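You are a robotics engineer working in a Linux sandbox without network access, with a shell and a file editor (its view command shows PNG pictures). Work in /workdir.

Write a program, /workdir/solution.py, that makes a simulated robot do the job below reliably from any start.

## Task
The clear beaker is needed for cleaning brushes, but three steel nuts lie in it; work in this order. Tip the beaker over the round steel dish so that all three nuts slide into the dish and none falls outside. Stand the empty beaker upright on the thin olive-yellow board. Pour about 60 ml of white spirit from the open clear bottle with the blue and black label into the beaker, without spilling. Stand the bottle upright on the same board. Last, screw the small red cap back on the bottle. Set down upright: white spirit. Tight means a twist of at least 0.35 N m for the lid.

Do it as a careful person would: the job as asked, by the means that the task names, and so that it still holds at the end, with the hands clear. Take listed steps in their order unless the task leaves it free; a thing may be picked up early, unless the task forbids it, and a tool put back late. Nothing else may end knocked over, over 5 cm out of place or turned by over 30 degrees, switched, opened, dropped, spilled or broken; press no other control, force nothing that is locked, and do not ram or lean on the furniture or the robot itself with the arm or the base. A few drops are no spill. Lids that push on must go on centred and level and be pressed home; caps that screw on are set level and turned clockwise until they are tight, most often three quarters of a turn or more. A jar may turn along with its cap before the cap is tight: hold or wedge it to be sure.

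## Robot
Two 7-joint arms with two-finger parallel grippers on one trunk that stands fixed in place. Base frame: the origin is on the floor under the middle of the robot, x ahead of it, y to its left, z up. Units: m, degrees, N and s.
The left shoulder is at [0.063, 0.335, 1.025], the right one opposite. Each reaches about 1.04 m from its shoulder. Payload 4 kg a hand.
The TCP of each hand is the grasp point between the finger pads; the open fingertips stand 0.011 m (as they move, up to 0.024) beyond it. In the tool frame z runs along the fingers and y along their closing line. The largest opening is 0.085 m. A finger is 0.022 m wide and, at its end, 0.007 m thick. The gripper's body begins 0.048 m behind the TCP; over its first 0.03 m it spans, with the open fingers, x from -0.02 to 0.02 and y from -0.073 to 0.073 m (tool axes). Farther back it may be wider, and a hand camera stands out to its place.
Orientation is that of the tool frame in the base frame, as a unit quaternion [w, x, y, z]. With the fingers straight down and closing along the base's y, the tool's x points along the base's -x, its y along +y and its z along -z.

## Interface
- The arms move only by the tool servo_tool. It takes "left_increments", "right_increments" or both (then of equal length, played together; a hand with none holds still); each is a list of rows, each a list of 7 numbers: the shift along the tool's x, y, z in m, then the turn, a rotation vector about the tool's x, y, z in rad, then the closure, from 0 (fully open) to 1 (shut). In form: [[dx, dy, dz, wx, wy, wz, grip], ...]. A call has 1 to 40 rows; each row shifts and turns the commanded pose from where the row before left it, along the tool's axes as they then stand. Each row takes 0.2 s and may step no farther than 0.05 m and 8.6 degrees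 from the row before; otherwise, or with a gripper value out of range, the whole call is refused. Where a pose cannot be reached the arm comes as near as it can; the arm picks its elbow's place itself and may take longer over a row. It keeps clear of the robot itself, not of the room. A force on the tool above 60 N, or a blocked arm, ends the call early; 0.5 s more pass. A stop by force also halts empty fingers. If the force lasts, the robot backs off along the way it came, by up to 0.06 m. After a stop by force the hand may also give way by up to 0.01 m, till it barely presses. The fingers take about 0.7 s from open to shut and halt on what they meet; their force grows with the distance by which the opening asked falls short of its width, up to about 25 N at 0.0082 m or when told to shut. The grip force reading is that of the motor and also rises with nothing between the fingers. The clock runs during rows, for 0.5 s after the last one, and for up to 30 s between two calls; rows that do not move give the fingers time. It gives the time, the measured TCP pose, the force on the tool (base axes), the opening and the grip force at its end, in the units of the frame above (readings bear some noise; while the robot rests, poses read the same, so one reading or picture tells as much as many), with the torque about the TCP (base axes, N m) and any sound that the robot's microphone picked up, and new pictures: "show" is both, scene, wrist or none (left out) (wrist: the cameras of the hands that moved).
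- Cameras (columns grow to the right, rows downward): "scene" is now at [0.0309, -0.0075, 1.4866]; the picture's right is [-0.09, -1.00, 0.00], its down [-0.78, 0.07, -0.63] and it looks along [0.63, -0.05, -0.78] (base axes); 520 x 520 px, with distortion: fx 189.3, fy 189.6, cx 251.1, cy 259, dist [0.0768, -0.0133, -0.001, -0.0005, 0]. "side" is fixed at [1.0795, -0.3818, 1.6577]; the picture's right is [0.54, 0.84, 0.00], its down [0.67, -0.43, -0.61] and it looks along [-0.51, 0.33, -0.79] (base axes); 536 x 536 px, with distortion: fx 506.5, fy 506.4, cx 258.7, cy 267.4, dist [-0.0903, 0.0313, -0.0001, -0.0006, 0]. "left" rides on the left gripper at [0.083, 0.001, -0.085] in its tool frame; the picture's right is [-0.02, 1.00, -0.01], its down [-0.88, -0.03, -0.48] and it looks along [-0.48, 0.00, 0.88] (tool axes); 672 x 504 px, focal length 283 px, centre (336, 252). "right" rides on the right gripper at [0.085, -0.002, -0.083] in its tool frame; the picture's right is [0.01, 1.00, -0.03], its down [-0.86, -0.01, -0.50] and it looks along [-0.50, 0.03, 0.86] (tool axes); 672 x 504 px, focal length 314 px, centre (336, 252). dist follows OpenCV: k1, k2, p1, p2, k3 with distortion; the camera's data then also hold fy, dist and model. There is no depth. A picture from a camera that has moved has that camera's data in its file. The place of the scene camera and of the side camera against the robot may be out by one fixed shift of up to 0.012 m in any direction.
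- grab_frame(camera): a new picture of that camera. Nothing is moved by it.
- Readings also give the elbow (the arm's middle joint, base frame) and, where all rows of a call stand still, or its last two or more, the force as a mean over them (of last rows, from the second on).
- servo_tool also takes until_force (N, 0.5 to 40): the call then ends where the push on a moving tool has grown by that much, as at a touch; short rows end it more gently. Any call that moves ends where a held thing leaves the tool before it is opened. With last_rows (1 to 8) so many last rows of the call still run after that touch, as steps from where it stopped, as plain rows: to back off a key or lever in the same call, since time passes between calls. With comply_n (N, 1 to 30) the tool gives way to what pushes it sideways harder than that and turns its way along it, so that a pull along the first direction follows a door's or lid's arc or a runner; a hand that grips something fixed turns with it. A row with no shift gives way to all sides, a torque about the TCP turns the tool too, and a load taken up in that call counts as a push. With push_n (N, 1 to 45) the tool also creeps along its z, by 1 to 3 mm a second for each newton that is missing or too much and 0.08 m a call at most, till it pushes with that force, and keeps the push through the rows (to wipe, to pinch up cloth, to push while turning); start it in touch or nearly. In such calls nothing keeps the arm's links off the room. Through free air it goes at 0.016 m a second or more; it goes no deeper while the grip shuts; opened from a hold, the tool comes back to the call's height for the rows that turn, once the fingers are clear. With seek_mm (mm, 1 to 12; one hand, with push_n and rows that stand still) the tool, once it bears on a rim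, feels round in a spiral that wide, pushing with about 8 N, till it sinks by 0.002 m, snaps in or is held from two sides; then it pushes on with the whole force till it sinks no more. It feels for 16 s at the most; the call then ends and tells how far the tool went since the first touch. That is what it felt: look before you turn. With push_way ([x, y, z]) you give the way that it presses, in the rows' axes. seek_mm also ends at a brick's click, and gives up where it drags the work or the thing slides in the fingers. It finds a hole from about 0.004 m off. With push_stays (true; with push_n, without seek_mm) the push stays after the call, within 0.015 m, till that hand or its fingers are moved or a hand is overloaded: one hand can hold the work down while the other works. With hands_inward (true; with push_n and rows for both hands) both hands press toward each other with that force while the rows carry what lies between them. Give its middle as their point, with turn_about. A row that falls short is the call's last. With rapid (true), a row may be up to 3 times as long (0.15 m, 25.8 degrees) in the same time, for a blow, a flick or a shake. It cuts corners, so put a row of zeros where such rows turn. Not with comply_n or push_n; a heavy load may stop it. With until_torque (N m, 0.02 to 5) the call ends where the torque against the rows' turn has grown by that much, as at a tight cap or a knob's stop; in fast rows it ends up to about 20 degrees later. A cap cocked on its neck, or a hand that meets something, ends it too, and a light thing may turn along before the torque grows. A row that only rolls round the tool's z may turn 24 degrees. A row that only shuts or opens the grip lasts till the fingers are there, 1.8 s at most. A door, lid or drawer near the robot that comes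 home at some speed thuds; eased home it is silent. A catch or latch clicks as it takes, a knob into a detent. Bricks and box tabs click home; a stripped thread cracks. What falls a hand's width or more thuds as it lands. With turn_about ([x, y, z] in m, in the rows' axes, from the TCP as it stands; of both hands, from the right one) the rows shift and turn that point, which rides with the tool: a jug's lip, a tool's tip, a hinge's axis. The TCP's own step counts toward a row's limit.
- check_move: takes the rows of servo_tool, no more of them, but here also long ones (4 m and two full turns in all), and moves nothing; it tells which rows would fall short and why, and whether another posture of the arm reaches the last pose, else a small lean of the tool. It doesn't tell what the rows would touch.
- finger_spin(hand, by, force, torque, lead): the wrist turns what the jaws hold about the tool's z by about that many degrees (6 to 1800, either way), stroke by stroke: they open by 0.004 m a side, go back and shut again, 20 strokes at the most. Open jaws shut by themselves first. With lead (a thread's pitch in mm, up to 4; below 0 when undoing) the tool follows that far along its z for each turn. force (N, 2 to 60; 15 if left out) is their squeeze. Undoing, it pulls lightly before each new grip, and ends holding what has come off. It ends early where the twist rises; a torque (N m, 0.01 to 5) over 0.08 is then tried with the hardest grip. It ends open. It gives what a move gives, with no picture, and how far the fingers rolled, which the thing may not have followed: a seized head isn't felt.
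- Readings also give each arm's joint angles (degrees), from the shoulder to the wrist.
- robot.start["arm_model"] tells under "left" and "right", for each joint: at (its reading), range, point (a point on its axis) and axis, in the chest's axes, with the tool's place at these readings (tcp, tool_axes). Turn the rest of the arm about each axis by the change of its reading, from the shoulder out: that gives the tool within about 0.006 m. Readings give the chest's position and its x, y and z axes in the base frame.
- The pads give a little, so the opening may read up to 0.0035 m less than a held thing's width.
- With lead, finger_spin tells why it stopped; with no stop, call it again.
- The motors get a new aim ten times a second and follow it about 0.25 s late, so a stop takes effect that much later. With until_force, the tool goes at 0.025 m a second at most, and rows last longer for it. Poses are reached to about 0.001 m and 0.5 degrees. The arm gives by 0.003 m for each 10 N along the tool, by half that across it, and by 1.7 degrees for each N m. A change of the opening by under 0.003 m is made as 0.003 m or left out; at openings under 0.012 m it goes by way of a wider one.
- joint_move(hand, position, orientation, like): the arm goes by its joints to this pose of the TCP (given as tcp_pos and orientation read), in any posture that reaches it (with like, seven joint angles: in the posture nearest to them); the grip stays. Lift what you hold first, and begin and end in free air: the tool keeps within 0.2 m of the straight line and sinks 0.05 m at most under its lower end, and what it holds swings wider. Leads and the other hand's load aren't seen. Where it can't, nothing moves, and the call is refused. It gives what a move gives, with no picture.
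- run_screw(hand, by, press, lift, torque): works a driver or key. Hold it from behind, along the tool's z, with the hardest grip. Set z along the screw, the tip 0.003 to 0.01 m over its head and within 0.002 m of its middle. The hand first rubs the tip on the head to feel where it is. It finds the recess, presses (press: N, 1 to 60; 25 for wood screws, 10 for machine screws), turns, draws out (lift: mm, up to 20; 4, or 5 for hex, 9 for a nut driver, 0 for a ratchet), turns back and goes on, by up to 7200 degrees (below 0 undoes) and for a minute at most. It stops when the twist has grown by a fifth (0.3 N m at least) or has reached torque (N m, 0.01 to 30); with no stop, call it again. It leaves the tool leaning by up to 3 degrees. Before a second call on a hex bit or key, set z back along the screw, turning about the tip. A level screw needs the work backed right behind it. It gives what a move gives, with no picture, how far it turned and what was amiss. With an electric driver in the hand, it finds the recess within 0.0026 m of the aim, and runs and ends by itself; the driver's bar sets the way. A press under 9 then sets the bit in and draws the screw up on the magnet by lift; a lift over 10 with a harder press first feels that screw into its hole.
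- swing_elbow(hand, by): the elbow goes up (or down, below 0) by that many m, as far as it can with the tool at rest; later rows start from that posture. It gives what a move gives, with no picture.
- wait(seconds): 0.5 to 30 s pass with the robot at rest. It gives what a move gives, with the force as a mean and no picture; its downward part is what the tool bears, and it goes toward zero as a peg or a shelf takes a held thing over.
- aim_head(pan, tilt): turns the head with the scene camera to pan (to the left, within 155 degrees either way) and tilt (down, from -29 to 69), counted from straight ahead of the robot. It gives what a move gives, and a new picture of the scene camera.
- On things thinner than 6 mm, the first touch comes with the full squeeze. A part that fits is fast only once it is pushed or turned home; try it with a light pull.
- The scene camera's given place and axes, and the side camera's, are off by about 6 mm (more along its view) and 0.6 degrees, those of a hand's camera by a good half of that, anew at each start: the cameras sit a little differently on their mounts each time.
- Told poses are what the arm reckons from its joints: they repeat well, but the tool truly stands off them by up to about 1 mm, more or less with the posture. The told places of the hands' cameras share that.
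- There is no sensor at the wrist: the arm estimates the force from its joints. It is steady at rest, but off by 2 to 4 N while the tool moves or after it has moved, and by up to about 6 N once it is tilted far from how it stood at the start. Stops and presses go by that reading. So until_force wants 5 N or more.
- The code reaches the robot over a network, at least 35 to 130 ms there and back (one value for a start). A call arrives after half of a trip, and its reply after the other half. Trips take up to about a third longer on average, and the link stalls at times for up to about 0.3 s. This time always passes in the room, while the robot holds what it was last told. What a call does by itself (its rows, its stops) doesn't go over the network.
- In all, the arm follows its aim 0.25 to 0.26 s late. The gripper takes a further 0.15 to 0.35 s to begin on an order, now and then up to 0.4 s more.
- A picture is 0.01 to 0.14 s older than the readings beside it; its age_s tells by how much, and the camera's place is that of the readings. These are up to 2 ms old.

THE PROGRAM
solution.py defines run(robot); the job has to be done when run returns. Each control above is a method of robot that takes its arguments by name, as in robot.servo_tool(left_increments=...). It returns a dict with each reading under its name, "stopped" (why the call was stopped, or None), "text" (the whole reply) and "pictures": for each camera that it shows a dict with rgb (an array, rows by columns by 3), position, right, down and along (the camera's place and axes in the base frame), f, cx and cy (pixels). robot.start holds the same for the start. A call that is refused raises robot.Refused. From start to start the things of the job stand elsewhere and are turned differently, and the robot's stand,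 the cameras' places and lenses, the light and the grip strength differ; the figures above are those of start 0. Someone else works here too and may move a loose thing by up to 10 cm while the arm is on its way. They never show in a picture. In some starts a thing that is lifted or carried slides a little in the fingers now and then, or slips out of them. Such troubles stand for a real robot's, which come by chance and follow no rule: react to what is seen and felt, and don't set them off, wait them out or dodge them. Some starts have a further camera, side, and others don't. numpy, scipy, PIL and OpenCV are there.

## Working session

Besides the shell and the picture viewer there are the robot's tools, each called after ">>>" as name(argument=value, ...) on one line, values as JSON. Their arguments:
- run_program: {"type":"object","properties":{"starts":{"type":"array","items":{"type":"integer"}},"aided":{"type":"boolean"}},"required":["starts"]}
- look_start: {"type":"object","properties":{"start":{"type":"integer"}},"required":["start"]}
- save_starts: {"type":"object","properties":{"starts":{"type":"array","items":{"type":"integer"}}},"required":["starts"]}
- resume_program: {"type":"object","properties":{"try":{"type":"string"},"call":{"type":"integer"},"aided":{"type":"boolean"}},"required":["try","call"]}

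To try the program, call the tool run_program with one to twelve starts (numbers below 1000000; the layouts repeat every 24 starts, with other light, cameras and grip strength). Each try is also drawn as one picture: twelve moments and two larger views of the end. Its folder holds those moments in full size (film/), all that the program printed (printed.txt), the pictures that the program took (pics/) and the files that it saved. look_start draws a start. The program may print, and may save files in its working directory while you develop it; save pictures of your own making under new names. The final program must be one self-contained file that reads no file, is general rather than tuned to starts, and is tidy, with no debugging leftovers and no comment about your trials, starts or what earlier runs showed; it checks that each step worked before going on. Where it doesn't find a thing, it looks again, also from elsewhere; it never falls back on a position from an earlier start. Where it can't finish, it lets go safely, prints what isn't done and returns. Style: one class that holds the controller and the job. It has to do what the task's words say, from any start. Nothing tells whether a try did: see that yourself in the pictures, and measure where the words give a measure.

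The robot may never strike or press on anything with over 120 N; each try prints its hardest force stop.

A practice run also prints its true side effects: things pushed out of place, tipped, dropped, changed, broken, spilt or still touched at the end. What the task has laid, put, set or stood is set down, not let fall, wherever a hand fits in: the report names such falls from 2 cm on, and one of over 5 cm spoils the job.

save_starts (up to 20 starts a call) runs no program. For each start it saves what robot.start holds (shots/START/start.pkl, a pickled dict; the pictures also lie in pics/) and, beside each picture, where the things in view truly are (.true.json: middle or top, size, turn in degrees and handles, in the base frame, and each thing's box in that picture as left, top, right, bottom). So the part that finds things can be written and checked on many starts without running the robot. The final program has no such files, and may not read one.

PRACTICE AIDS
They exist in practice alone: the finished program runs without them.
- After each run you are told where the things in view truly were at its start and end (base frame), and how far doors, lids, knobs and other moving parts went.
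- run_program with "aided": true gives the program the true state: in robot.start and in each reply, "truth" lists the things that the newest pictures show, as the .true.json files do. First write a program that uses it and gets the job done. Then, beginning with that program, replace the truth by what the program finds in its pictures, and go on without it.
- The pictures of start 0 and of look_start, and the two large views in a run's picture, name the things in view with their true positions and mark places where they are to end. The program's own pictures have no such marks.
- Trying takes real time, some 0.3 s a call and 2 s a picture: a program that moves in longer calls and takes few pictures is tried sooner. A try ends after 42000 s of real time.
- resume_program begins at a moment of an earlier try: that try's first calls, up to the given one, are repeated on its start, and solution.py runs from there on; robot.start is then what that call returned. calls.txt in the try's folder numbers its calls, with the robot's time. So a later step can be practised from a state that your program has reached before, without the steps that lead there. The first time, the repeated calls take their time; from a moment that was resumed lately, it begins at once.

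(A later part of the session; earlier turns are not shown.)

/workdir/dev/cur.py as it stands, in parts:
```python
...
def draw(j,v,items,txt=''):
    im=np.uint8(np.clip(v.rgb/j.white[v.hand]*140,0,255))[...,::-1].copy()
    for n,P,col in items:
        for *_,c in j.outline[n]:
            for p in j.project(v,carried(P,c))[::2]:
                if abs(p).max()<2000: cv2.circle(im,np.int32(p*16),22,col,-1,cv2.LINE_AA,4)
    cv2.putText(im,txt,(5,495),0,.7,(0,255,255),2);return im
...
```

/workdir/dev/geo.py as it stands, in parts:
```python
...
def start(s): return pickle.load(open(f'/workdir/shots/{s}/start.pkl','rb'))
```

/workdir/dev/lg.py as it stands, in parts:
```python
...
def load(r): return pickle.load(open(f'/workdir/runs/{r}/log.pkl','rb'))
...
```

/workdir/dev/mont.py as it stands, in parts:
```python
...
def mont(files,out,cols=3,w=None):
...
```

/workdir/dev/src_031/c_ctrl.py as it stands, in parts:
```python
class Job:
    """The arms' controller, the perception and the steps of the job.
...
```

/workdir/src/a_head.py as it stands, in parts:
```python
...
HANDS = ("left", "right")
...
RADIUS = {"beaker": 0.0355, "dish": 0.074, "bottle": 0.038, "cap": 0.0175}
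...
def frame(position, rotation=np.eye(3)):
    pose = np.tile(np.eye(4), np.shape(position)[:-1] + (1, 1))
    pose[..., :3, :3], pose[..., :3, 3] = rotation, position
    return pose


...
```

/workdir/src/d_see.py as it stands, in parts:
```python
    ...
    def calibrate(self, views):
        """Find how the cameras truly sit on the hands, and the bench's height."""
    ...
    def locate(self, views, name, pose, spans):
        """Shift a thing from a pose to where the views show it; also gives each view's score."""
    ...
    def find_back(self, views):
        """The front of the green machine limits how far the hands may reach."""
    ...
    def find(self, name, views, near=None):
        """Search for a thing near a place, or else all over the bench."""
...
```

>>> run_program(starts=[300,301,302,303,304,305,306,307,308,309,310,311])

```text
start 300: the program ran to its end; ended at 344 s after 269 calls; force stops 0; side effects: none; picture: runs/036_start300/film.png
truly, at the start (base frame, m): lab beaker middle [0.737, 0.173, 0.798], turned 69.0 degrees; steel parts dish middle [0.723, 0.557, 0.772], turned 51.0 degrees; painted hardboard offcut middle [0.63, -0.061, 0.753], turned 31.0 degrees; white spirit bottle middle [0.792, -0.273, 0.872], turned -2.0 degrees; lid middle [0.637, -0.239, 0.762], turned -75.0 degrees
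truly, at the end (base frame, m): lab beaker middle [0.661, -0.12, 0.802], turned 38.0 degrees; steel parts dish middle [0.723, 0.557, 0.772], turned 51.0 degrees; painted hardboard offcut middle [0.63, -0.062, 0.753], turned 31.0 degrees; white spirit bottle middle [0.595, -0.002, 0.876], turned -15.0 degrees; lid middle [0.595, -0.002, 0.99], turned 9.0 degrees; extractor switch middle [0.883, 0.225, 1.04], turned to -0.0 degrees (shut 0.0, open 50.0); filter door middle [0.892, 0.344, 0.952], turned to 0.0 degrees (shut 0.0, open 110.0)
truly, parts that move: extractor switch turns from 0 (shut) to 50 (open) degrees: -0 at the start, -0 to -0 on the way, -0 at the end; filter door turns from 0 (shut) to 110 (open) degrees: 0 at the start, 0 to 0 on the way, 0 at the end; extractor fan turns from 0 (shut) to 360 (open) degrees: 0 at the start, 0 to 0 on the way, 0 at the end; dust drawer slides from 0 (shut) to 90 (open) mm: 0 at the start, 0 to 0 on the way, 0 at the end; table crank turns from 0 (shut) to 8000 (open) degrees: -0 at the start, -0 to -0 on the way, -0 at the end; table vice screw turns from -634 (shut) to 2336 (open) degrees: 0 at the start, 0 to 0 on the way, 0 at the end; drill table slides from 0 (shut) to 200 (open) mm: -0 at the start, -0 to -0 on the way, -0 at the end
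The beaker holds about 56 ml.
The job is done.

start 301: the program ran to its end; ended at 307 s after 243 calls; force stops 0; side effects: none; picture: runs/036_start301/film.png
truly, at the start (base frame, m): lab beaker middle [0.608, 0.073, 0.809], turned 47.0 degrees; steel parts dish middle [0.749, 0.279, 0.783], turned 113.0 degrees; painted hardboard offcut middle [0.626, -0.202, 0.764], turned -77.0 degrees; white spirit bottle middle [0.694, -0.373, 0.883], turned 73.0 degrees; extractor switch middle [0.881, 0.077, 1.051], turned to -0.0 degrees (shut 0.0, open 50.0)
truly, at the end (base frame, m): lab beaker middle [0.689, -0.188, 0.813], turned 53.0 degrees; steel parts dish middle [0.749, 0.279, 0.783], turned 113.0 degrees; steel nut middle [0.737, 0.285, 0.784], turned -75.0 degrees; steel nut middle [0.755, 0.317, 0.78], turned 128.0 degrees; steel nut middle [0.725, 0.304, 0.78], turned -57.0 degrees; painted hardboard offcut middle [0.626, -0.202, 0.764], turned -77.0 degrees; white spirit bottle middle [0.565, -0.218, 0.887], turned 25.0 degrees; lid middle [0.565, -0.218, 1.001], turned 6.0 degrees
truly, parts that move: extractor switch turns from 0 (shut) to 50 (open) degrees: -0 at the start, -0 to -0 on the way, -0 at the end; filter door turns from 0 (shut) to 110 (open) degrees: 0 at the start, 0 to 0 on the way, 0 at the end; dust drawer slides from 0 (shut) to 90 (open) mm: 0 at the start, 0 to 0 on the way, 0 at the end; extractor fan turns from 0 (shut) to 360 (open) degrees: 0 at the start, 0 to 0 on the way, 0 at the end
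The beaker holds about 58 ml.
The job is done.

start 302: the program ran to its end; ended at 395 s after 183 calls; force stops 0; side effects: none; picture: runs/036_start302/film.png
truly, at the start (base frame, m): lab beaker middle [0.626, 0.095, 0.815], turned -134.0 degrees; steel parts dish middle [0.602, 0.371, 0.789], turned 137.0 degrees; painted hardboard offcut middle [0.603, -0.105, 0.77], turned -120.0 degrees; white spirit bottle middle [0.764, -0.285, 0.889], turned 64.0 degrees; extractor switch middle [0.846, 0.169, 1.057], turned to -0.0 degrees (shut 0.0, open 50.0)
truly, at the end (base frame, m): lab beaker middle [0.666, -0.14, 0.819], turned -139.0 degrees; steel parts dish middle [0.602, 0.371, 0.789], turned 137.0 degrees; painted hardboard offcut middle [0.603, -0.105, 0.77], turned -120.0 degrees; white spirit bottle middle [0.677, -0.246, 0.891], turned 66.0 degrees; lid middle [0.588, -0.277, 0.779], turned -132.0 degrees; extractor switch middle [0.846, 0.169, 1.057], turned to -0.0 degrees (shut 0.0, open 50.0); drill plug middle [0.918, -0.022, 0.883], turned -91.0 degrees; extractor fan middle [0.93, 0.107, 0.968], turned to 0.0 degrees (shut 0.0, open 360.0); filter door middle [0.864, 0.287, 0.969], turned to 0.0 degrees (shut 0.0, open 110.0)
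truly, parts that move: extractor switch turns from 0 (shut) to 50 (open) degrees: -0 at the start, -0 to -0 on the way, -0 at the end; filter door turns from 0 (shut) to 110 (open) degrees: 0 at the start, 0 to 0 on the way, 0 at the end; extractor fan turns from 0 (shut) to 360 (open) degrees: 0 at the start, 0 to 0 on the way, 0 at the end; dust drawer slides from 0 (shut) to 90 (open) mm: 0 at the start, 0 to 0 on the way, 0 at the end; table crank turns from 0 (shut) to 8000 (open) degrees: -0 at the start, -0 to -0 on the way, -0 at the end
Could not pour 60 ml of white spirit: the bottle has slipped from the fingers
Could not recover: the right arm cannot reach far enough
Could not pour 60 ml of white spirit: the bottle is not where it was
Could not pour 60 ml of white spirit: the bottle is not where it was
Could not pour 60 ml of white spirit: the bottle is not where it was
Could not pour 60 ml of white spirit: there is no room for the arm
Could not pour 60 ml of white spirit: there is no room for the arm
Could not pour 60 ml of white spirit: there is no room for the arm
The beaker holds about 0 ml.
Not done: pour 60 ml of white spirit; stand the bottle on the board; screw the cap on; check the result

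start 303: the program ran to its end; ended at 361 s after 275 calls; force stops 0; side effects: none; picture: runs/036_start303/film.png
truly, at the start (base frame, m): lab beaker middle [0.705, 0.111, 0.81], turned -150.0 degrees; steel parts dish middle [0.86, 0.419, 0.783], turned 153.0 degrees; painted hardboard offcut middle [0.765, -0.162, 0.764], turned 164.0 degrees; white spirit bottle middle [0.717, -0.386, 0.884], turned -98.0 degrees; lid middle [0.625, -0.322, 0.773], turned -91.0 degrees
truly, at the end (base frame, m): lab beaker middle [0.784, -0.097, 0.814], turned -162.0 degrees; steel parts dish middle [0.86, 0.419, 0.783], turned 153.0 degrees; steel nut middle [0.862, 0.369, 0.784], turned -108.0 degrees; steel nut middle [0.877, 0.368, 0.784], turned -112.0 degrees; steel nut middle [0.846, 0.375, 0.781], turned -53.0 degrees; painted hardboard offcut middle [0.764, -0.163, 0.764], turned 164.0 degrees; white spirit bottle middle [0.745, -0.224, 0.888], turned -147.0 degrees; lid middle [0.745, -0.224, 1.002], turned -55.0 degrees
truly, parts that move: extractor switch turns from 0 (shut) to 50 (open) degrees: -0 at the start, -0 to -0 on the way, -0 at the end; filter door turns from 0 (shut) to 110 (open) degrees: 0 at the start, 0 to 0 on the way, 0 at the end; dust drawer slides from 0 (shut) to 90 (open) mm: 0 at the start, 0 to 0 on the way, 0 at the end; extractor fan turns from 0 (shut) to 360 (open) degrees: 0 at the start, 0 to 0 on the way, 0 at the end; table crank turns from 0 (shut) to 8000 (open) degrees: -0 at the start, -0 to -0 on the way, -0 at the end; table vice screw turns from -634 (shut) to 2336 (open) degrees: 0 at the start, 0 to 0 on the way, 0 at the end; drill table slides from 0 (shut) to 200 (open) mm: -0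 at the start, -0 to -0 on the way, -0 at the end
The beaker holds about 61 ml.
The job is done.

start 304: the program ran to its end; ended at 334 s after 247 calls; force stops 0; side effects: none; picture: runs/036_start304/film.png
truly, at the start (base frame, m): lab beaker middle [0.646, 0.165, 0.813], turned 151.0 degrees; steel parts dish middle [0.745, 0.402, 0.786], turned 138.0 degrees; painted hardboard offcut middle [0.716, -0.007, 0.767], turned -90.0 degrees; white spirit bottle middle [0.885, -0.142, 0.887], turned -174.0 degrees
truly, at the end (base frame, m): lab beaker middle [0.785, -0.006, 0.817], turned 162.0 degrees; steel parts dish middle [0.745, 0.402, 0.786], turned 138.0 degrees; steel nut middle [0.698, 0.421, 0.783], turned -158.0 degrees; steel nut middle [0.709, 0.397, 0.787], turned 79.0 degrees; painted hardboard offcut middle [0.716, -0.007, 0.767], turned -90.0 degrees; white spirit bottle middle [0.648, -0.007, 0.891], turned -168.0 degrees; lid middle [0.648, -0.007, 1.005], turned 123.0 degrees; extractor switch middle [0.903, 0.242, 1.055], turned to -0.0 degrees (shut 0.0, open 50.0); filter door middle [0.905, 0.361, 0.967], turned to 0.0 degrees (shut 0.0, open 110.0)
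truly, parts that move: extractor switch turns from 0 (shut) to 50 (open) degrees: -0 at the start, -0 to -0 on the way, -0 at the end; filter door turns from 0 (shut) to 110 (open) degrees: 0 at the start, 0 to 0 on the way, 0 at the end; dust drawer slides from 0 (shut) to 90 (open) mm: 0 at the start, 0 to 0 on the way, 0 at the end; extractor fan turns from 0 (shut) to 360 (open) degrees: 0 at the start, 0 to 0 on the way, 0 at the end
The beaker holds about 59 ml.
The job is done.

start 305: the program ran to its end; ended at 346 s after 250 calls; force stops 0; side effects: none; picture: runs/036_start305/film.png
truly, at the start (base frame, m): lab beaker middle [0.613, 0.01, 0.811], turned -105.0 degrees; steel parts dish middle [0.695, 0.306, 0.784], turned -114.0 degrees; painted hardboard offcut middle [0.775, -0.183, 0.765], turned 162.0 degrees; white spirit bottle middle [0.798, -0.416, 0.885], turned 56.0 degrees
truly, at the end (base frame, m): lab beaker middle [0.797, -0.124, 0.815], turned -97.0 degrees; steel parts dish middle [0.695, 0.306, 0.784], turned -114.0 degrees; steel nut middle [0.657, 0.329, 0.781], turned 12.0 degrees; steel nut middle [0.64, 0.311, 0.785], turned 98.0 degrees; steel nut middle [0.687, 0.324, 0.781], turned -12.0 degrees; painted hardboard offcut middle [0.775, -0.183, 0.765], turned 162.0 degrees; white spirit bottle middle [0.756, -0.241, 0.889], turned -45.0 degrees; lid middle [0.756, -0.241, 1.003], turned -66.0 degrees
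truly, parts that move: extractor switch turns from 0 (shut) to 50 (open) degrees: -0 at the start, -0 to -0 on the way, -0 at the end; filter door turns from 0 (shut) to 110 (open) degrees: 0 at the start, 0 to 0 on the way, 0 at the end; dust drawer slides from 0 (shut) to 90 (open) mm: 0 at the start, 0 to 0 on the way, 0 at the end; table crank turns from 0 (shut) to 8000 (open) degrees: -0 at the start, -0 to -0 on the way, -0 at the end; extractor fan turns from 0 (shut) to 360 (open) degrees: 0 at the start, 0 to 0 on the way, 0 at the end
The beaker holds about 64 ml.
The job is done.

start 306: the program ran to its end; ended at 313 s after 239 calls; force stops 0; side effects: none; picture: runs/036_start306/film.png
truly, at the start (base frame, m): lab beaker middle [0.599, 0.159, 0.802], turned 118.0 degrees; steel parts dish middle [0.617, 0.515, 0.775], turned 1.0 degrees; painted hardboard offcut middle [0.663, -0.05, 0.756], turned -47.0 degrees; white spirit bottle middle [0.825, -0.239, 0.876], turned 55.0 degrees
truly, at the end (base frame, m): lab beaker middle [0.719, -0.009, 0.805], turned 137.0 degrees; steel parts dish middle [0.617, 0.515, 0.775], turned 1.0 degrees; steel nut middle [0.573, 0.542, 0.772], turned -76.0 degrees; steel nut middle [0.568, 0.519, 0.772], turned -107.0 degrees; painted hardboard offcut middle [0.663, -0.05, 0.756], turned -47.0 degrees; white spirit bottle middle [0.614, -0.098, 0.879], turned 4.0 degrees; lid middle [0.614, -0.098, 0.993], turned 37.0 degrees; extractor switch middle [0.877, 0.229, 1.043], turned to -0.0 degrees (shut 0.0, open 50.0); filter door middle [0.883, 0.349, 0.956], turned to 0.0 degrees (shut 0.0, open 110.0)
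truly, parts that move: extractor switch turns from 0 (shut) to 50 (open) degrees: -0 at the start, -0 to -0 on the way, -0 at the end; filter door turns from 0 (shut) to 110 (open) degrees: 0 at the start, 0 to 0 on the way, 0 at the end; dust drawer slides from 0 (shut) to 90 (open) mm: 0 at the start, 0 to 0 on the way, 0 at the end; table crank turns from 0 (shut) to 8000 (open) degrees: -0 at the start, -0 to -0 on the way, -0 at the end; extractor fan turns from 0 (shut) to 360 (open) degrees: 0 at the start, 0 to 0 on the way, 0 at the end
The beaker holds about 58 ml.
The job is done.

start 307: the program ran to its end; ended at 322 s after 258 calls; force stops 0; side effects: none; picture: runs/036_start307/film.png
truly, at the start (base frame, m): lab beaker middle [0.688, -0.054, 0.8], turned -96.0 degrees; steel parts dish middle [0.752, 0.307, 0.773], turned 118.0 degrees; steel nut middle [0.704, -0.057, 0.76], turned -96.0 degrees; painted hardboard offcut middle [0.71, -0.242, 0.754], turned -58.0 degrees; white spirit bottle middle [0.748, -0.459, 0.874], turned 109.0 degrees; extractor switch middle [0.886, 0.044, 1.041], turned to -0.0 degrees (shut 0.0, open 50.0); filter door middle [0.91, 0.161, 0.954], turned to 0.0 degrees (shut 0.0, open 110.0); lid middle [0.596, -0.387, 0.763], turned -102.0 degrees
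truly, at the end (base frame, m): lab beaker middle [0.768, -0.202, 0.804], turned -102.0 degrees; steel parts dish middle [0.752, 0.307, 0.773], turned 119.0 degrees; steel nut middle [0.732, 0.349, 0.77], turned -107.0 degrees; steel nut middle [0.758, 0.338, 0.77], turned 97.0 degrees; steel nut middle [0.758, 0.358, 0.775], turned -29.0 degrees; painted hardboard offcut middle [0.71, -0.243, 0.754], turned -58.0 degrees; white spirit bottle middle [0.65, -0.272, 0.878], turned 100.0 degrees; lid middle [0.65, -0.272, 0.992], turned -30.0 degrees
truly, parts that move: extractor switch turns from 0 (shut) to 50 (open) degrees: -0 at the start, -0 to -0 on the way, -0 at the end; filter door turns from 0 (shut) to 110 (open) degrees: 0 at the start, 0 to 0 on the way, 0 at the end; extractor fan turns from 0 (shut) to 360 (open) degrees: 0 at the start, 0 to 0 on the way, 0 at the end; dust drawer slides from 0 (shut) to 90 (open) mm: 0 at the start, 0 to 0 on the way, 0 at the end; table crank turns from 0 (shut) to 8000 (open) degrees: -0 at the start, -0 to -0 on the way, -0 at the end
The beaker holds about 61 ml.
The job is done.

start 308: the program ran to its end; ended at 320 s after 251 calls; force stops 0; side effects: none; picture: runs/036_start308/film.png
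truly, at the start (base frame, m): lab beaker middle [0.715, 0.092, 0.798], turned -109.0 degrees; steel parts dish middle [0.646, 0.333, 0.772], turned -3.0 degrees; painted hardboard offcut middle [0.68, -0.113, 0.753], turned 107.0 degrees; white spirit bottle middle [0.745, -0.354, 0.872], turned 88.0 degrees; extractor switch middle [0.889, 0.098, 1.04], turned to -0.0 degrees (shut 0.0, open 50.0)
truly, at the end (base frame, m): lab beaker middle [0.743, -0.095, 0.802], turned -121.0 degrees; steel parts dish middle [0.646, 0.333, 0.772], turned -3.0 degrees; steel nut middle [0.606, 0.358, 0.769], turned 89.0 degrees; steel nut middle [0.595, 0.331, 0.769], turned 23.0 degrees; steel nut middle [0.648, 0.321, 0.769], turned 67.0 degrees; painted hardboard offcut middle [0.68, -0.113, 0.753], turned 107.0 degrees; white spirit bottle middle [0.616, -0.131, 0.876], turned 44.0 degrees; lid middle [0.616, -0.131, 0.99], turned 29.0 degrees
truly, parts that move: extractor switch turns from 0 (shut) to 50 (open) degrees: -0 at the start, -0 to -0 on the way, -0 at the end; filter door turns from 0 (shut) to 110 (open) degrees: 0 at the start, 0 to 0 on the way, 0 at the end; extractor fan turns from 0 (shut) to 360 (open) degrees: 0 at the start, 0 to 0 on the way, 0 at the end; dust drawer slides from 0 (shut) to 90 (open) mm: 0 at the start, 0 to 0 on the way, 0 at the end; table crank turns from 0 (shut) to 8000 (open) degrees: -0 at the start, -0 to -0 on the way, -0 at the end
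The beaker holds about 57 ml.
The job is done.

start 309: the program ran to its end; ended at 415 s after 290 calls; force stops 0; side effects: none; picture: runs/036_start309/film.png
truly, at the start (base frame, m): lab beaker middle [0.65, 0.097, 0.799], turned -20.0 degrees; steel parts dish middle [0.783, 0.334, 0.772], turned 15.0 degrees; painted hardboard offcut middle [0.828, -0.133, 0.753], turned 7.0 degrees; white spirit bottle middle [0.821, -0.359, 0.873], turned -148.0 degrees
truly, at the end (base frame, m): lab beaker middle [0.816, -0.065, 0.803], turned -16.0 degrees; steel parts dish middle [0.783, 0.334, 0.772], turned 15.0 degrees; steel nut middle [0.753, 0.359, 0.77], turned 145.0 degrees; steel nut middle [0.777, 0.382, 0.773], turned 1.0 degrees; steel nut middle [0.761, 0.376, 0.77], turned 74.0 degrees; painted hardboard offcut middle [0.828, -0.133, 0.753], turned 7.0 degrees; white spirit bottle middle [0.837, -0.199, 0.877], turned -120.0 degrees; lid middle [0.837, -0.199, 0.991], turned -16.0 degrees
truly, parts that move: extractor switch turns from 0 (shut) to 50 (open) degrees: -0 at the start, -0 to -0 on the way, -0 at the end; filter door turns from 0 (shut) to 110 (open) degrees: 0 at the start, 0 to 0 on the way, 0 at the end; dust drawer slides from 0 (shut) to 90 (open) mm: 0 at the start, 0 to 0 on the way, 0 at the end; table crank turns from 0 (shut) to 8000 (open) degrees: -0 at the start, -0 to -0 on the way, -0 at the end; extractor fan turns from 0 (shut) to 360 (open) degrees: 0 at the start, 0 to 0 on the way, 0 at the end
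Could not stand the bottle on the board: the bottle is not where it was
The beaker holds about 56 ml.
The job is done.

start 310: the program ran to its end; ended at 346 s after 272 calls; force stops 0; side effects: none; picture: runs/036_start310/film.png
truly, at the start (base frame, m): lab beaker middle [0.626, 0.195, 0.81], turned -105.0 degrees; steel parts dish middle [0.597, 0.477, 0.784], turned -100.0 degrees; painted hardboard offcut middle [0.761, 0.006, 0.765], turned 163.0 degrees; white spirit bottle middle [0.869, -0.203, 0.884], turned -144.0 degrees; lid middle [0.674, -0.218, 0.774], turned -75.0 degrees
truly, at the end (base frame, m): lab beaker middle [0.78, 0.072, 0.814], turned -84.0 degrees; steel parts dish middle [0.597, 0.477, 0.784], turned -100.0 degrees; steel nut middle [0.559, 0.483, 0.78], turned 94.0 degrees; painted hardboard offcut middle [0.761, 0.006, 0.765], turned 163.0 degrees; white spirit bottle middle [0.734, -0.058, 0.888], turned -176.0 degrees; lid middle [0.734, -0.058, 1.002], turned -111.0 degrees; extractor switch middle [0.882, 0.266, 1.052], turned to -0.0 degrees (shut 0.0, open 50.0); filter door middle [0.885, 0.385, 0.964], turned to 0.0 degrees (shut 0.0, open 110.0)
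truly, parts that move: extractor switch turns from 0 (shut) to 50 (open) degrees: -0 at the start, -0 to -0 on the way, -0 at the end; filter door turns from 0 (shut) to 110 (open) degrees: 0 at the start, 0 to 0 on the way, 0 at the end; extractor fan turns from 0 (shut) to 360 (open) degrees: 0 at the start, 0 to 0 on the way, 0 at the end; dust drawer slides from 0 (shut) to 90 (open) mm: 0 at the start, 0 to 0 on the way, 0 at the end; table crank turns from 0 (shut) to 8000 (open) degrees: -0 at the start, -0 to -0 on the way, -0 at the end
The beaker holds about 57 ml.
The job is done.

start 311: the program ran to its end; ended at 310 s after 242 calls; force stops 0; side effects: none; picture: runs/036_start311/film.png
truly, at the start (base frame, m): lab beaker middle [0.676, 0.093, 0.814], turned -164.0 degrees; steel parts dish middle [0.678, 0.349, 0.788], turned 149.0 degrees; painted hardboard offcut middle [0.621, -0.09, 0.769], turned 126.0 degrees; white spirit bottle middle [0.818, -0.298, 0.888], turned 168.0 degrees; lid middle [0.611, -0.256, 0.778], turned -74.0 degrees
truly, at the end (base frame, m): lab beaker middle [0.676, -0.051, 0.818], turned -174.0 degrees; steel parts dish middle [0.678, 0.349, 0.788], turned 149.0 degrees; steel nut middle [0.658, 0.398, 0.789], turned 9.0 degrees; steel nut middle [0.651, 0.377, 0.785], turned 159.0 degrees; steel nut middle [0.648, 0.311, 0.785], turned 2.0 degrees; painted hardboard offcut middle [0.621, -0.091, 0.768], turned 126.0 degrees; white spirit bottle middle [0.562, -0.122, 0.892], turned 120.0 degrees; lid middle [0.562, -0.122, 1.006], turned 74.0 degrees; filter door middle [0.829, 0.333, 0.968], turned to 0.0 degrees (shut 0.0, open 110.0); extractor switch middle [0.826, 0.213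, 1.056], turned to -0.0 degrees (shut 0.0, open 50.0); filter cartridge middle [0.889, 0.331, 0.949], turned -84.0 degrees; dust drawer middle [0.868, 0.329, 0.839], slid to 0.0 (shut 0.0, open 0.09)
truly, parts that move: filter door turns from 0 (shut) to 110 (open) degrees: 0 at the start, 0 to 0 on the way, 0 at the end; extractor switch turns from 0 (shut) to 50 (open) degrees: -0 at the start, -0 to -0 on the way, -0 at the end; dust drawer slides from 0 (shut) to 90 (open) mm: 0 at the start, 0 to 0 on the way, 0 at the end; extractor fan turns from 0 (shut) to 360 (open) degrees: 0 at the start, 0 to 0 on the way, 0 at the end; table crank turns from 0 (shut) to 8000 (open) degrees: -0 at the start, -0 to -0 on the way, -0 at the end
The beaker holds about 55 ml.
The job is done.
```

```bash
cd /workdir; cp solution.py dev/final_036.py; cp -r src dev/src_036; awk '{printf "%s:%s:%s ", $1,$2,substr($4,1,5)}' runs/036_start302/calls.txt | cut -c700-2900; echo; ls runs/036_start302/pics | grep png | tr '\n' ' ' | sed 's/.png//g; s/_right/r/g; s/_left/l/g'; cat runs/036_start302/pics/030_*.json | head -40 | tr -d '\n ' | cut -c1-600; cat dev/mont.py
```

```text
vo 51:113.1:grab_ 52:116.9:servo 53:118.8:servo 54:120.2:servo 55:121.1:servo 56:123.1:servo 57:123.1:grab_ 58:124.5:servo 59:126.5:joint 60:128.1:servo 61:128.1:grab_ 62:132.7:joint 63:132.8:grab_ 64:134.9:servo 65:134.9:grab_ 66:137.2:servo 67:139.3:servo 68:140.2:servo 69:142.2:servo 70:142.2:grab_ 71:142.4:check 72:144.0:servo 73:144.0:grab_ 74:145.6:servo 75:147.2:servo 76:147.2:grab_ 77:148.2:servo 78:149.2:servo 79:151.1:servo 80:152.1:servo 81:154.4:servo 82:155.4:servo 83:156.3:servo 84:159.5:servo 85:162.3:servo 86:166.7:joint 87:172.3:joint 88:178.8:joint 89:178.9:grab_ 90:180.2:joint 91:180.2:grab_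 92:189.5:joint 93:189.6:grab_ 94:194.6:joint 95:194.7:grab_ 96:195.9:joint 97:196.0:grab_ 98:198.4:joint 99:198.4:grab_ 100:204.8:joint 101:206.4:servo 102:206.4:grab_ 103:211.0:joint 104:211.1:grab_ 105:212.1:servo 106:213.1:servo 107:216.2:servo 108:220.3:joint 109:225.9:joint 110:231.9:joint 111:232.0:grab_ 112:233.4:joint 113:233.4:grab_ 114:243.5:joint 115:243.6:grab_ 116:248.5:joint 117:248.6:grab_ 118:250.6:joint 119:250.7:grab_ 120:253.1:joint 121:253.2:grab_ 122:259.6:joint 123:261.1:servo 124:261.2:grab_ 125:267.4:joint 126:267.4:grab_ 127:268.5:servo 128:269.4:servo 129:272.6:servo 130:276.6:joint 131:282.2:joint 132:288.3:joint 133:288.3:grab_ 134:289.7:joint 135:289.8:grab_ 136:299.8:joint 137:299.8:grab_ 138:304.5:joint 139:304.6:grab_ 140:306.6:joint 141:306.7:grab_ 142:309.1:joint 143:309.1:grab_ 144:315.5:joint 145:317.1:servo 146:317.1:grab_ 147:323.3:joint 148:323.4:grab_ 149:324.4:servo 150:325.4:servo 151:328.5:servo 152:332.6:joint 153:338.2:joint 154:344.2:joint 155:344.3:grab_ 156:345.7:joint 157:345.7:grab_ 158:355.8:joint 159:355.8:grab_ 160:360.5:joint 161:360.5:grab_ 162:362.6:joint 163:362.6:grab_ 164:365.0:joint 165:365.1:grab_ 166:371.4:joint 167:373.0:servo 168:373.0:grab_ 169:374.1:servo 170:375.0:servo 171:378.2:servo 172:379.9:joint 173:381.5:servo 174:381.6:grab_ 175:382.6:servo 176:383.5:servo 177:386.7:servo 178:388.5:joint 179:390.1:servo 180:390.1:grab_ 181:391.1:servo 182:392.1:servo 183:395.2:servo 

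000l 000r 000_scene 000_side 006r 009r 011r 014l 016l 019l 022l 024l 030l 035l 037l 038l 041l 042l 050l 052l 054l 057l 059l 061l 063r 071l 075l 078r 080r 086r 089r 092r 109r 111r 114r 116l 118l 120l 124l 126r 135r 137r 139r 142l 144l 146l 149l 152r 160r 162r 165r 167l 169l 171l 175l 177r 185r 187r 189r 192l 194l 196l 199l 206l 212l {"position":[0.5868,0.1274,0.9641],"right":[-0.6382,-0.7697,-0.0139],"down":[-0.5635,0.4794,-0.6728],"along":[0.5244,-0.4216,-0.7397],"f":308.8,"cx":336.0,"cy":252.0,"age_s":0.047}
import sys,cv2,numpy as np
def mont(files,out,cols=3,w=None):
    ims=[cv2.imread(f) if isinstance(f,str) else f for f in files]
    ims=[i for i in ims if i is not None]
    if w: ims=[cv2.resize(i,(w,int(i.shape[0]*w/i.shape[1])),interpolation=cv2.INTER_AREA if w<i.shape[1] else cv2.INTER_CUBIC) for i in ims]
    H=max(i.shape[0] for i in ims);W=max(i.shape[1] for i in ims)
    rows=(len(ims)+cols-1)//cols
    M=np.zeros((rows*H,cols*W,3),np.uint8)
    for k,i in enumerate(ims):
        M[k//cols*H:k//cols*H+i.shape[0],k%cols*W:k%cols*W+i.shape[1]]=i
    cv2.imwrite(out,M)
if __name__=='__main__':
    mont(sys.argv[4:],sys.argv[1],int(sys.argv[2]),int(sys.argv[3]) or None)
```

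View /workdir/runs/036_start302/film.png

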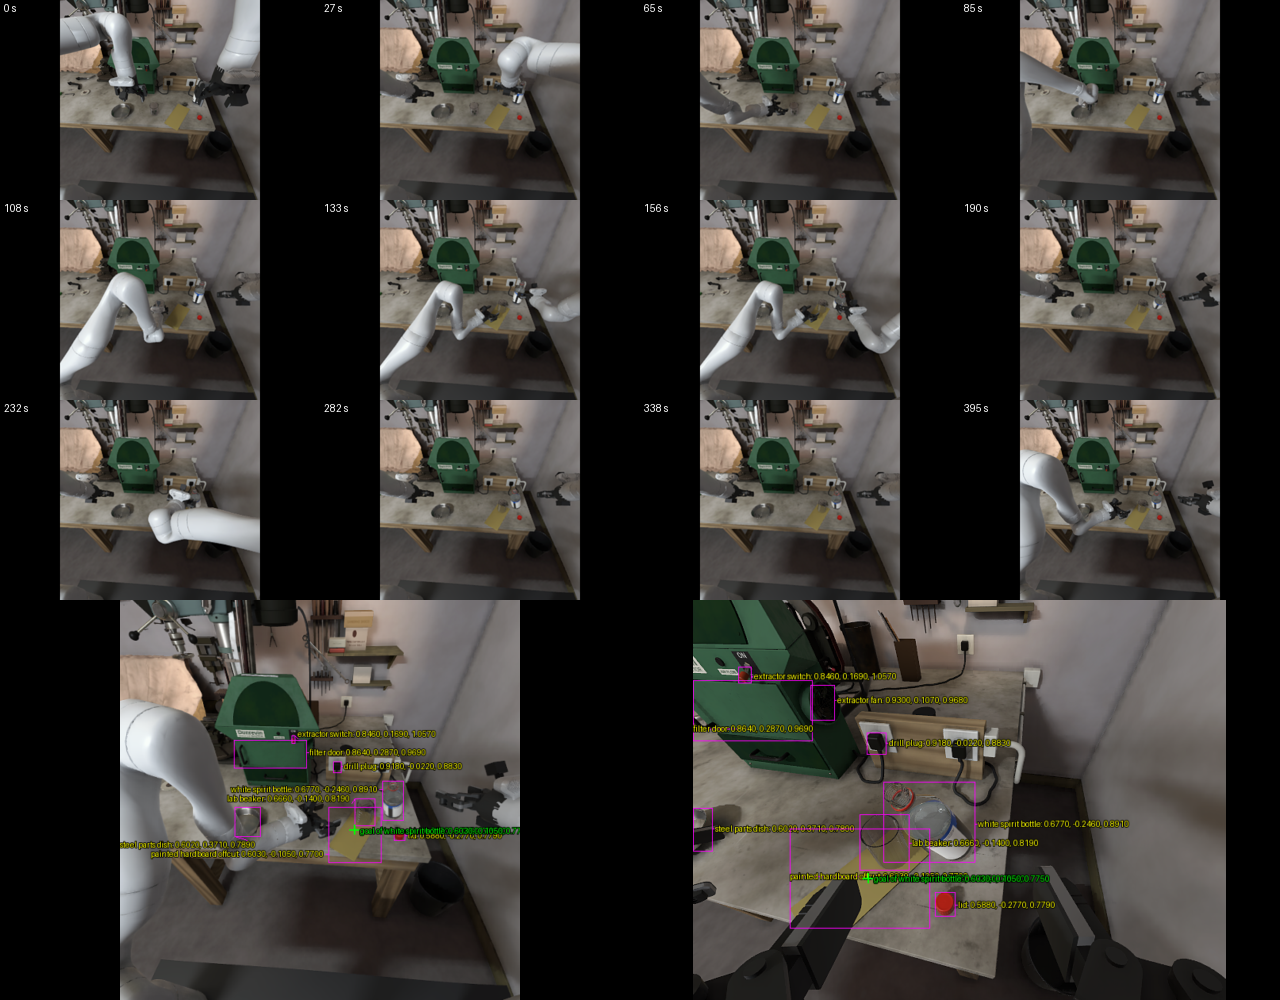

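```bash
cd /workdir/runs/036_start302/pics && python ../../../dev/mont.py /tmp/a.png 4 480 075_left.png 086_right.png 089_right.png 092_right.png 109_right.png 114_right.png 116_left.png 124_left.png 126_right.png 152_right.png 177_right.png 199_left.png; for f in 086 089 092 126 152 177; do tr -d '\n ' < ${f}_right.json | cut -c1-150; echo; done; sed -n 74,85p ../calls.txt
```

```text
{"position":[0.6995,-0.2966,1.0087],"right":[0.0573,-0.9973,-0.046],"down":[-0.5488,0.0071,-0.8359],"along":[0.8339,0.0732,-0.5469],"f":282.2,"cx":336

{"position":[0.6555,-0.289,1.0081],"right":[0.086,-0.9952,-0.0459],"down":[-0.547,-0.0087,-0.8371],"along":[0.8327,0.0971,-0.5451],"f":282.2,"cx":336.

{"position":[0.592,-0.2784,1.0409],"right":[0.1216,-0.9921,-0.0326],"down":[-0.5305,-0.0372,-0.8468],"along":[0.8389,0.1204,-0.5309],"f":282.2,"cx":33

{"position":[0.7126,-0.244,1.0874],"right":[-0.0891,-0.9949,-0.0482],"down":[-0.7083,0.0973,-0.6992],"along":[0.7003,-0.0281,-0.7134],"f":282.2,"cx":3

{"position":[0.7134,-0.2449,1.0895],"right":[-0.0886,-0.9949,-0.0477],"down":[-0.7095,0.0967,-0.698],"along":[0.6991,-0.028,-0.7144],"f":282.2,"cx":33

{"position":[0.7142,-0.2451,1.0901],"right":[-0.0905,-0.9946,-0.0512],"down":[-0.7087,0.1005,-0.6984],"along":[0.6997,-0.0269,-0.714],"f":282.2,"cx":3

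74 145.6 s servo_tool
75 147.2 s servo_tool
76 147.2 s grab_frame
77 148.2 s servo_tool
78 149.2 s servo_tool
79 151.1 s servo_tool
80 152.1 s servo_tool
81 154.4 s servo_tool
82 155.4 s servo_tool
83 156.3 s servo_tool
84 159.5 s servo_tool
85 162.3 s servo_tool
```

View /tmp/a.png

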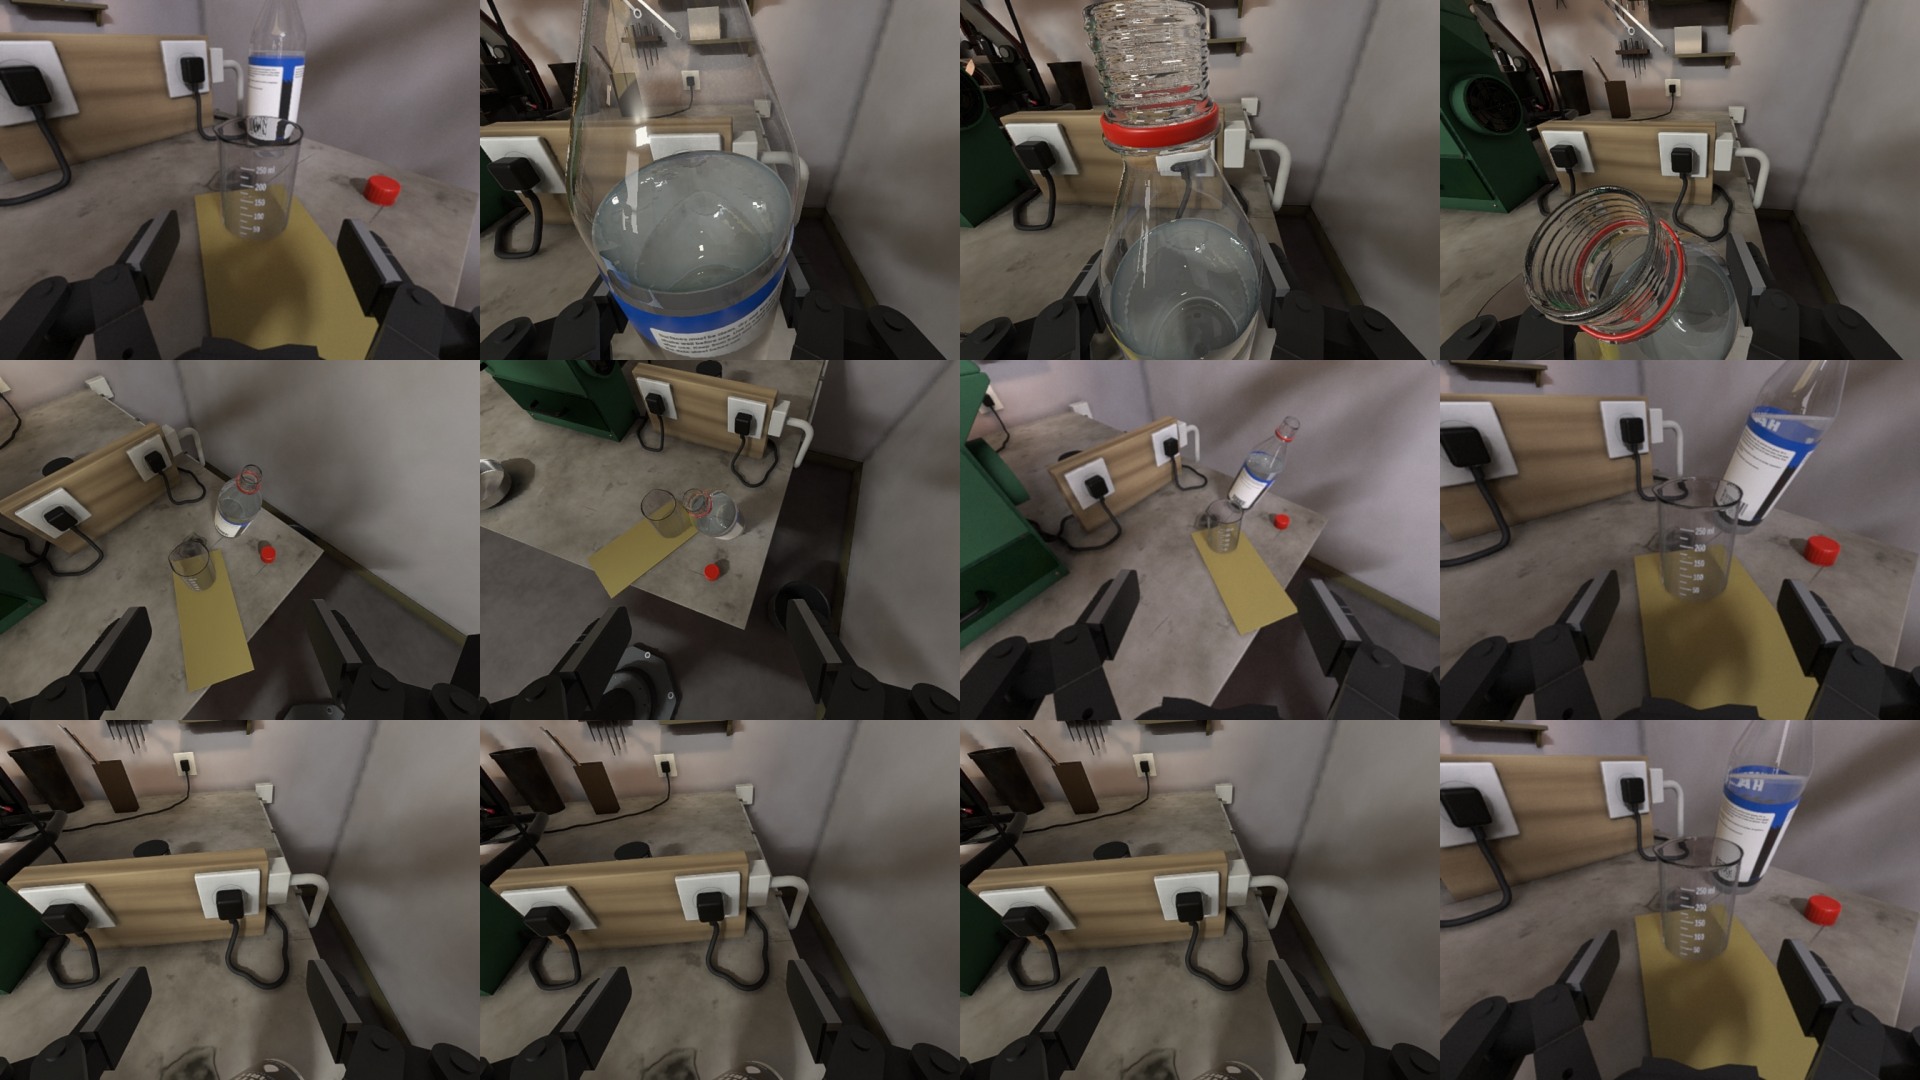

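```bash
cd /workdir/dev && cat > una.py <<'E'
"""views of an unaided run, rebuilt from its pictures' json files"""
from cur import *
import json
def pics(r,hand=None):
    F=sorted(glob.glob(f'/workdir/runs/{r}/pics/*.png'),key=lambda f:int(os.path.basename(f).split('_')[0]))
    return [(int(os.path.basename(f).split('_')[0]),h,f) for f in F for h in HANDS if f.endswith(h+'.png') and hand in(None,h)]
def pic(f): return dict(json.load(open(f[:-3]+'json')),rgb=cv2.imread(f)[...,::-1].copy())
def campose(p):
    R=Rotation.from_matrix(np.column_stack([p['right'],p['down'],p['along']])).as_matrix();return frame(p['position'],R)
def ujob(r):
    st=pickle.load(open('/workdir/shots/%s/start.pkl'%r.split('start')[1],'rb'));j=Job(NS(start=st))
    M={v.hand:v.mount for v in j.first_views}
    def view(n):
        _,h,f=[x for x in pics(r) if x[0]==n][0];p=pic(f);v=j.view(h,p);v.mount=M[h];v.tool=campose(p)@np.linalg.inv(M[h]);return v
    V=j.first_views+[view(n) for n,_,_ in pics(r)[2:8]]
    j.calibrate(V);j.find_back(V)
    for name in('board',*RADIUS): j.find(name,V)
    return j,view
E
python - <<'E'
import cv2
from mont import mont
mont([cv2.imread('/workdir/runs/036_start302/pics/%03d_left.png'%n)[0:300,300:600] for n in(124,149,175,199,206,212)],'/tmp/a.png',6,300)
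E
```

```text
(no output)
```

View /tmp/a.png

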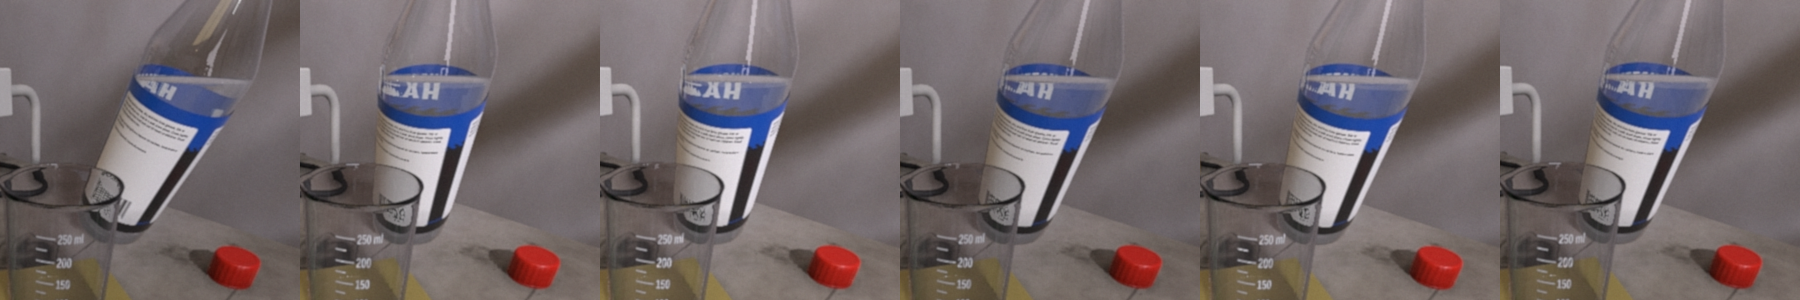

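>>> save_starts(starts=[300,301,302,303,304,305,306,307,308,309,310,311])

```text
shots/300: start.pkl, pics/000_scene.true.json, pics/000_right.true.json, pics/000_left.true.json, pics/000_side.true.json
shots/301: start.pkl, pics/000_scene.true.json, pics/000_right.true.json, pics/000_left.true.json, pics/000_side.true.json
shots/302: start.pkl, pics/000_scene.true.json, pics/000_right.true.json, pics/000_left.true.json, pics/000_side.true.json
shots/303: start.pkl, pics/000_scene.true.json, pics/000_right.true.json, pics/000_left.true.json, pics/000_side.true.json
shots/304: start.pkl, pics/000_scene.true.json, pics/000_right.true.json, pics/000_left.true.json, pics/000_side.true.json
shots/305: start.pkl, pics/000_scene.true.json, pics/000_right.true.json, pics/000_left.true.json, pics/000_side.true.json
shots/306: start.pkl, pics/000_scene.true.json, pics/000_right.true.json, pics/000_left.true.json, pics/000_side.true.json
shots/307: start.pkl, pics/000_scene.true.json, pics/000_right.true.json, pics/000_left.true.json, pics/000_side.true.json
shots/308: start.pkl, pics/000_scene.true.json, pics/000_right.true.json, pics/000_left.true.json, pics/000_side.true.json
shots/309: start.pkl, pics/000_scene.true.json, pics/000_right.true.json, pics/000_left.true.json, pics/000_side.true.json
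shots/310: start.pkl, pics/000_scene.true.json, pics/000_right.true.json, pics/000_left.true.json, pics/000_side.true.json
shots/311: start.pkl, pics/000_scene.true.json, pics/000_right.true.json, pics/000_left.true.json, pics/000_side.true.json
```

```bash
cd /workdir/dev; cat > t_302.py <<'E'
from una import *
np.set_printoptions(precision=3,suppress=True,linewidth=200)
j,view=ujob('036_start302');print(j.at,j.bench,j.board,j.back)
V=[view(n) for n in(109,111,114,116,118,120)]
p,sc=j.locate(V,'bottle',frame([.67,-.26,j.bench]),(.2,.2));print(p,sc)
q,sc=j.locate(V,'bottle',frame([.677,-.246,j.bench]),(.012,.012));print(q,sc)
for nm in('neck','collar'): print(nm,j.locate(V,nm,frame([.67,-.26,j.bench]),(.2,.2)))
mont([draw(j,v,[('bottle',frame(p),(0,0,255)),('bottle',frame(q),(0,255,0))])[50:350,150:550] for v in V],'/tmp/a.png',3,640)
E
python t_302.py
```

```text
{'beaker': array([0.623, 0.094, 0.766]), 'dish': array([0.602, 0.371, 0.765]), 'bottle': array([ 0.763, -0.284,  0.766]), 'cap': array([ 0.587, -0.277,  0.767])} 0.7666761601760226 namespace(middle=array([ 0.602, -0.105,  0.771]), length=np.float64(0.24707716369628907), width=np.float64(0.11386387634277344), axis=array([-0.868,  0.496,  0.   ])) (array([ 1.   , -0.017,  0.   ]), np.float64(0.8193588172181965))
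[ 0.854 -0.249  0.766] [0.093 0.025 0.025 0.251 0.297 0.301]
[ 0.697 -0.258  0.768] [0.077 0.032 0.052 0.128 0.138 0.1  ]
neck (array([ 0.621, -0.252,  0.766]), array([0.23 , 0.128, 0.011, 0.   , 0.   , 0.001], dtype=float32))
collar (array([ 0.625, -0.255,  0.761]), array([0.385, 0.367, 0.032, 0.077, 0.086, 0.035], dtype=float32))
```

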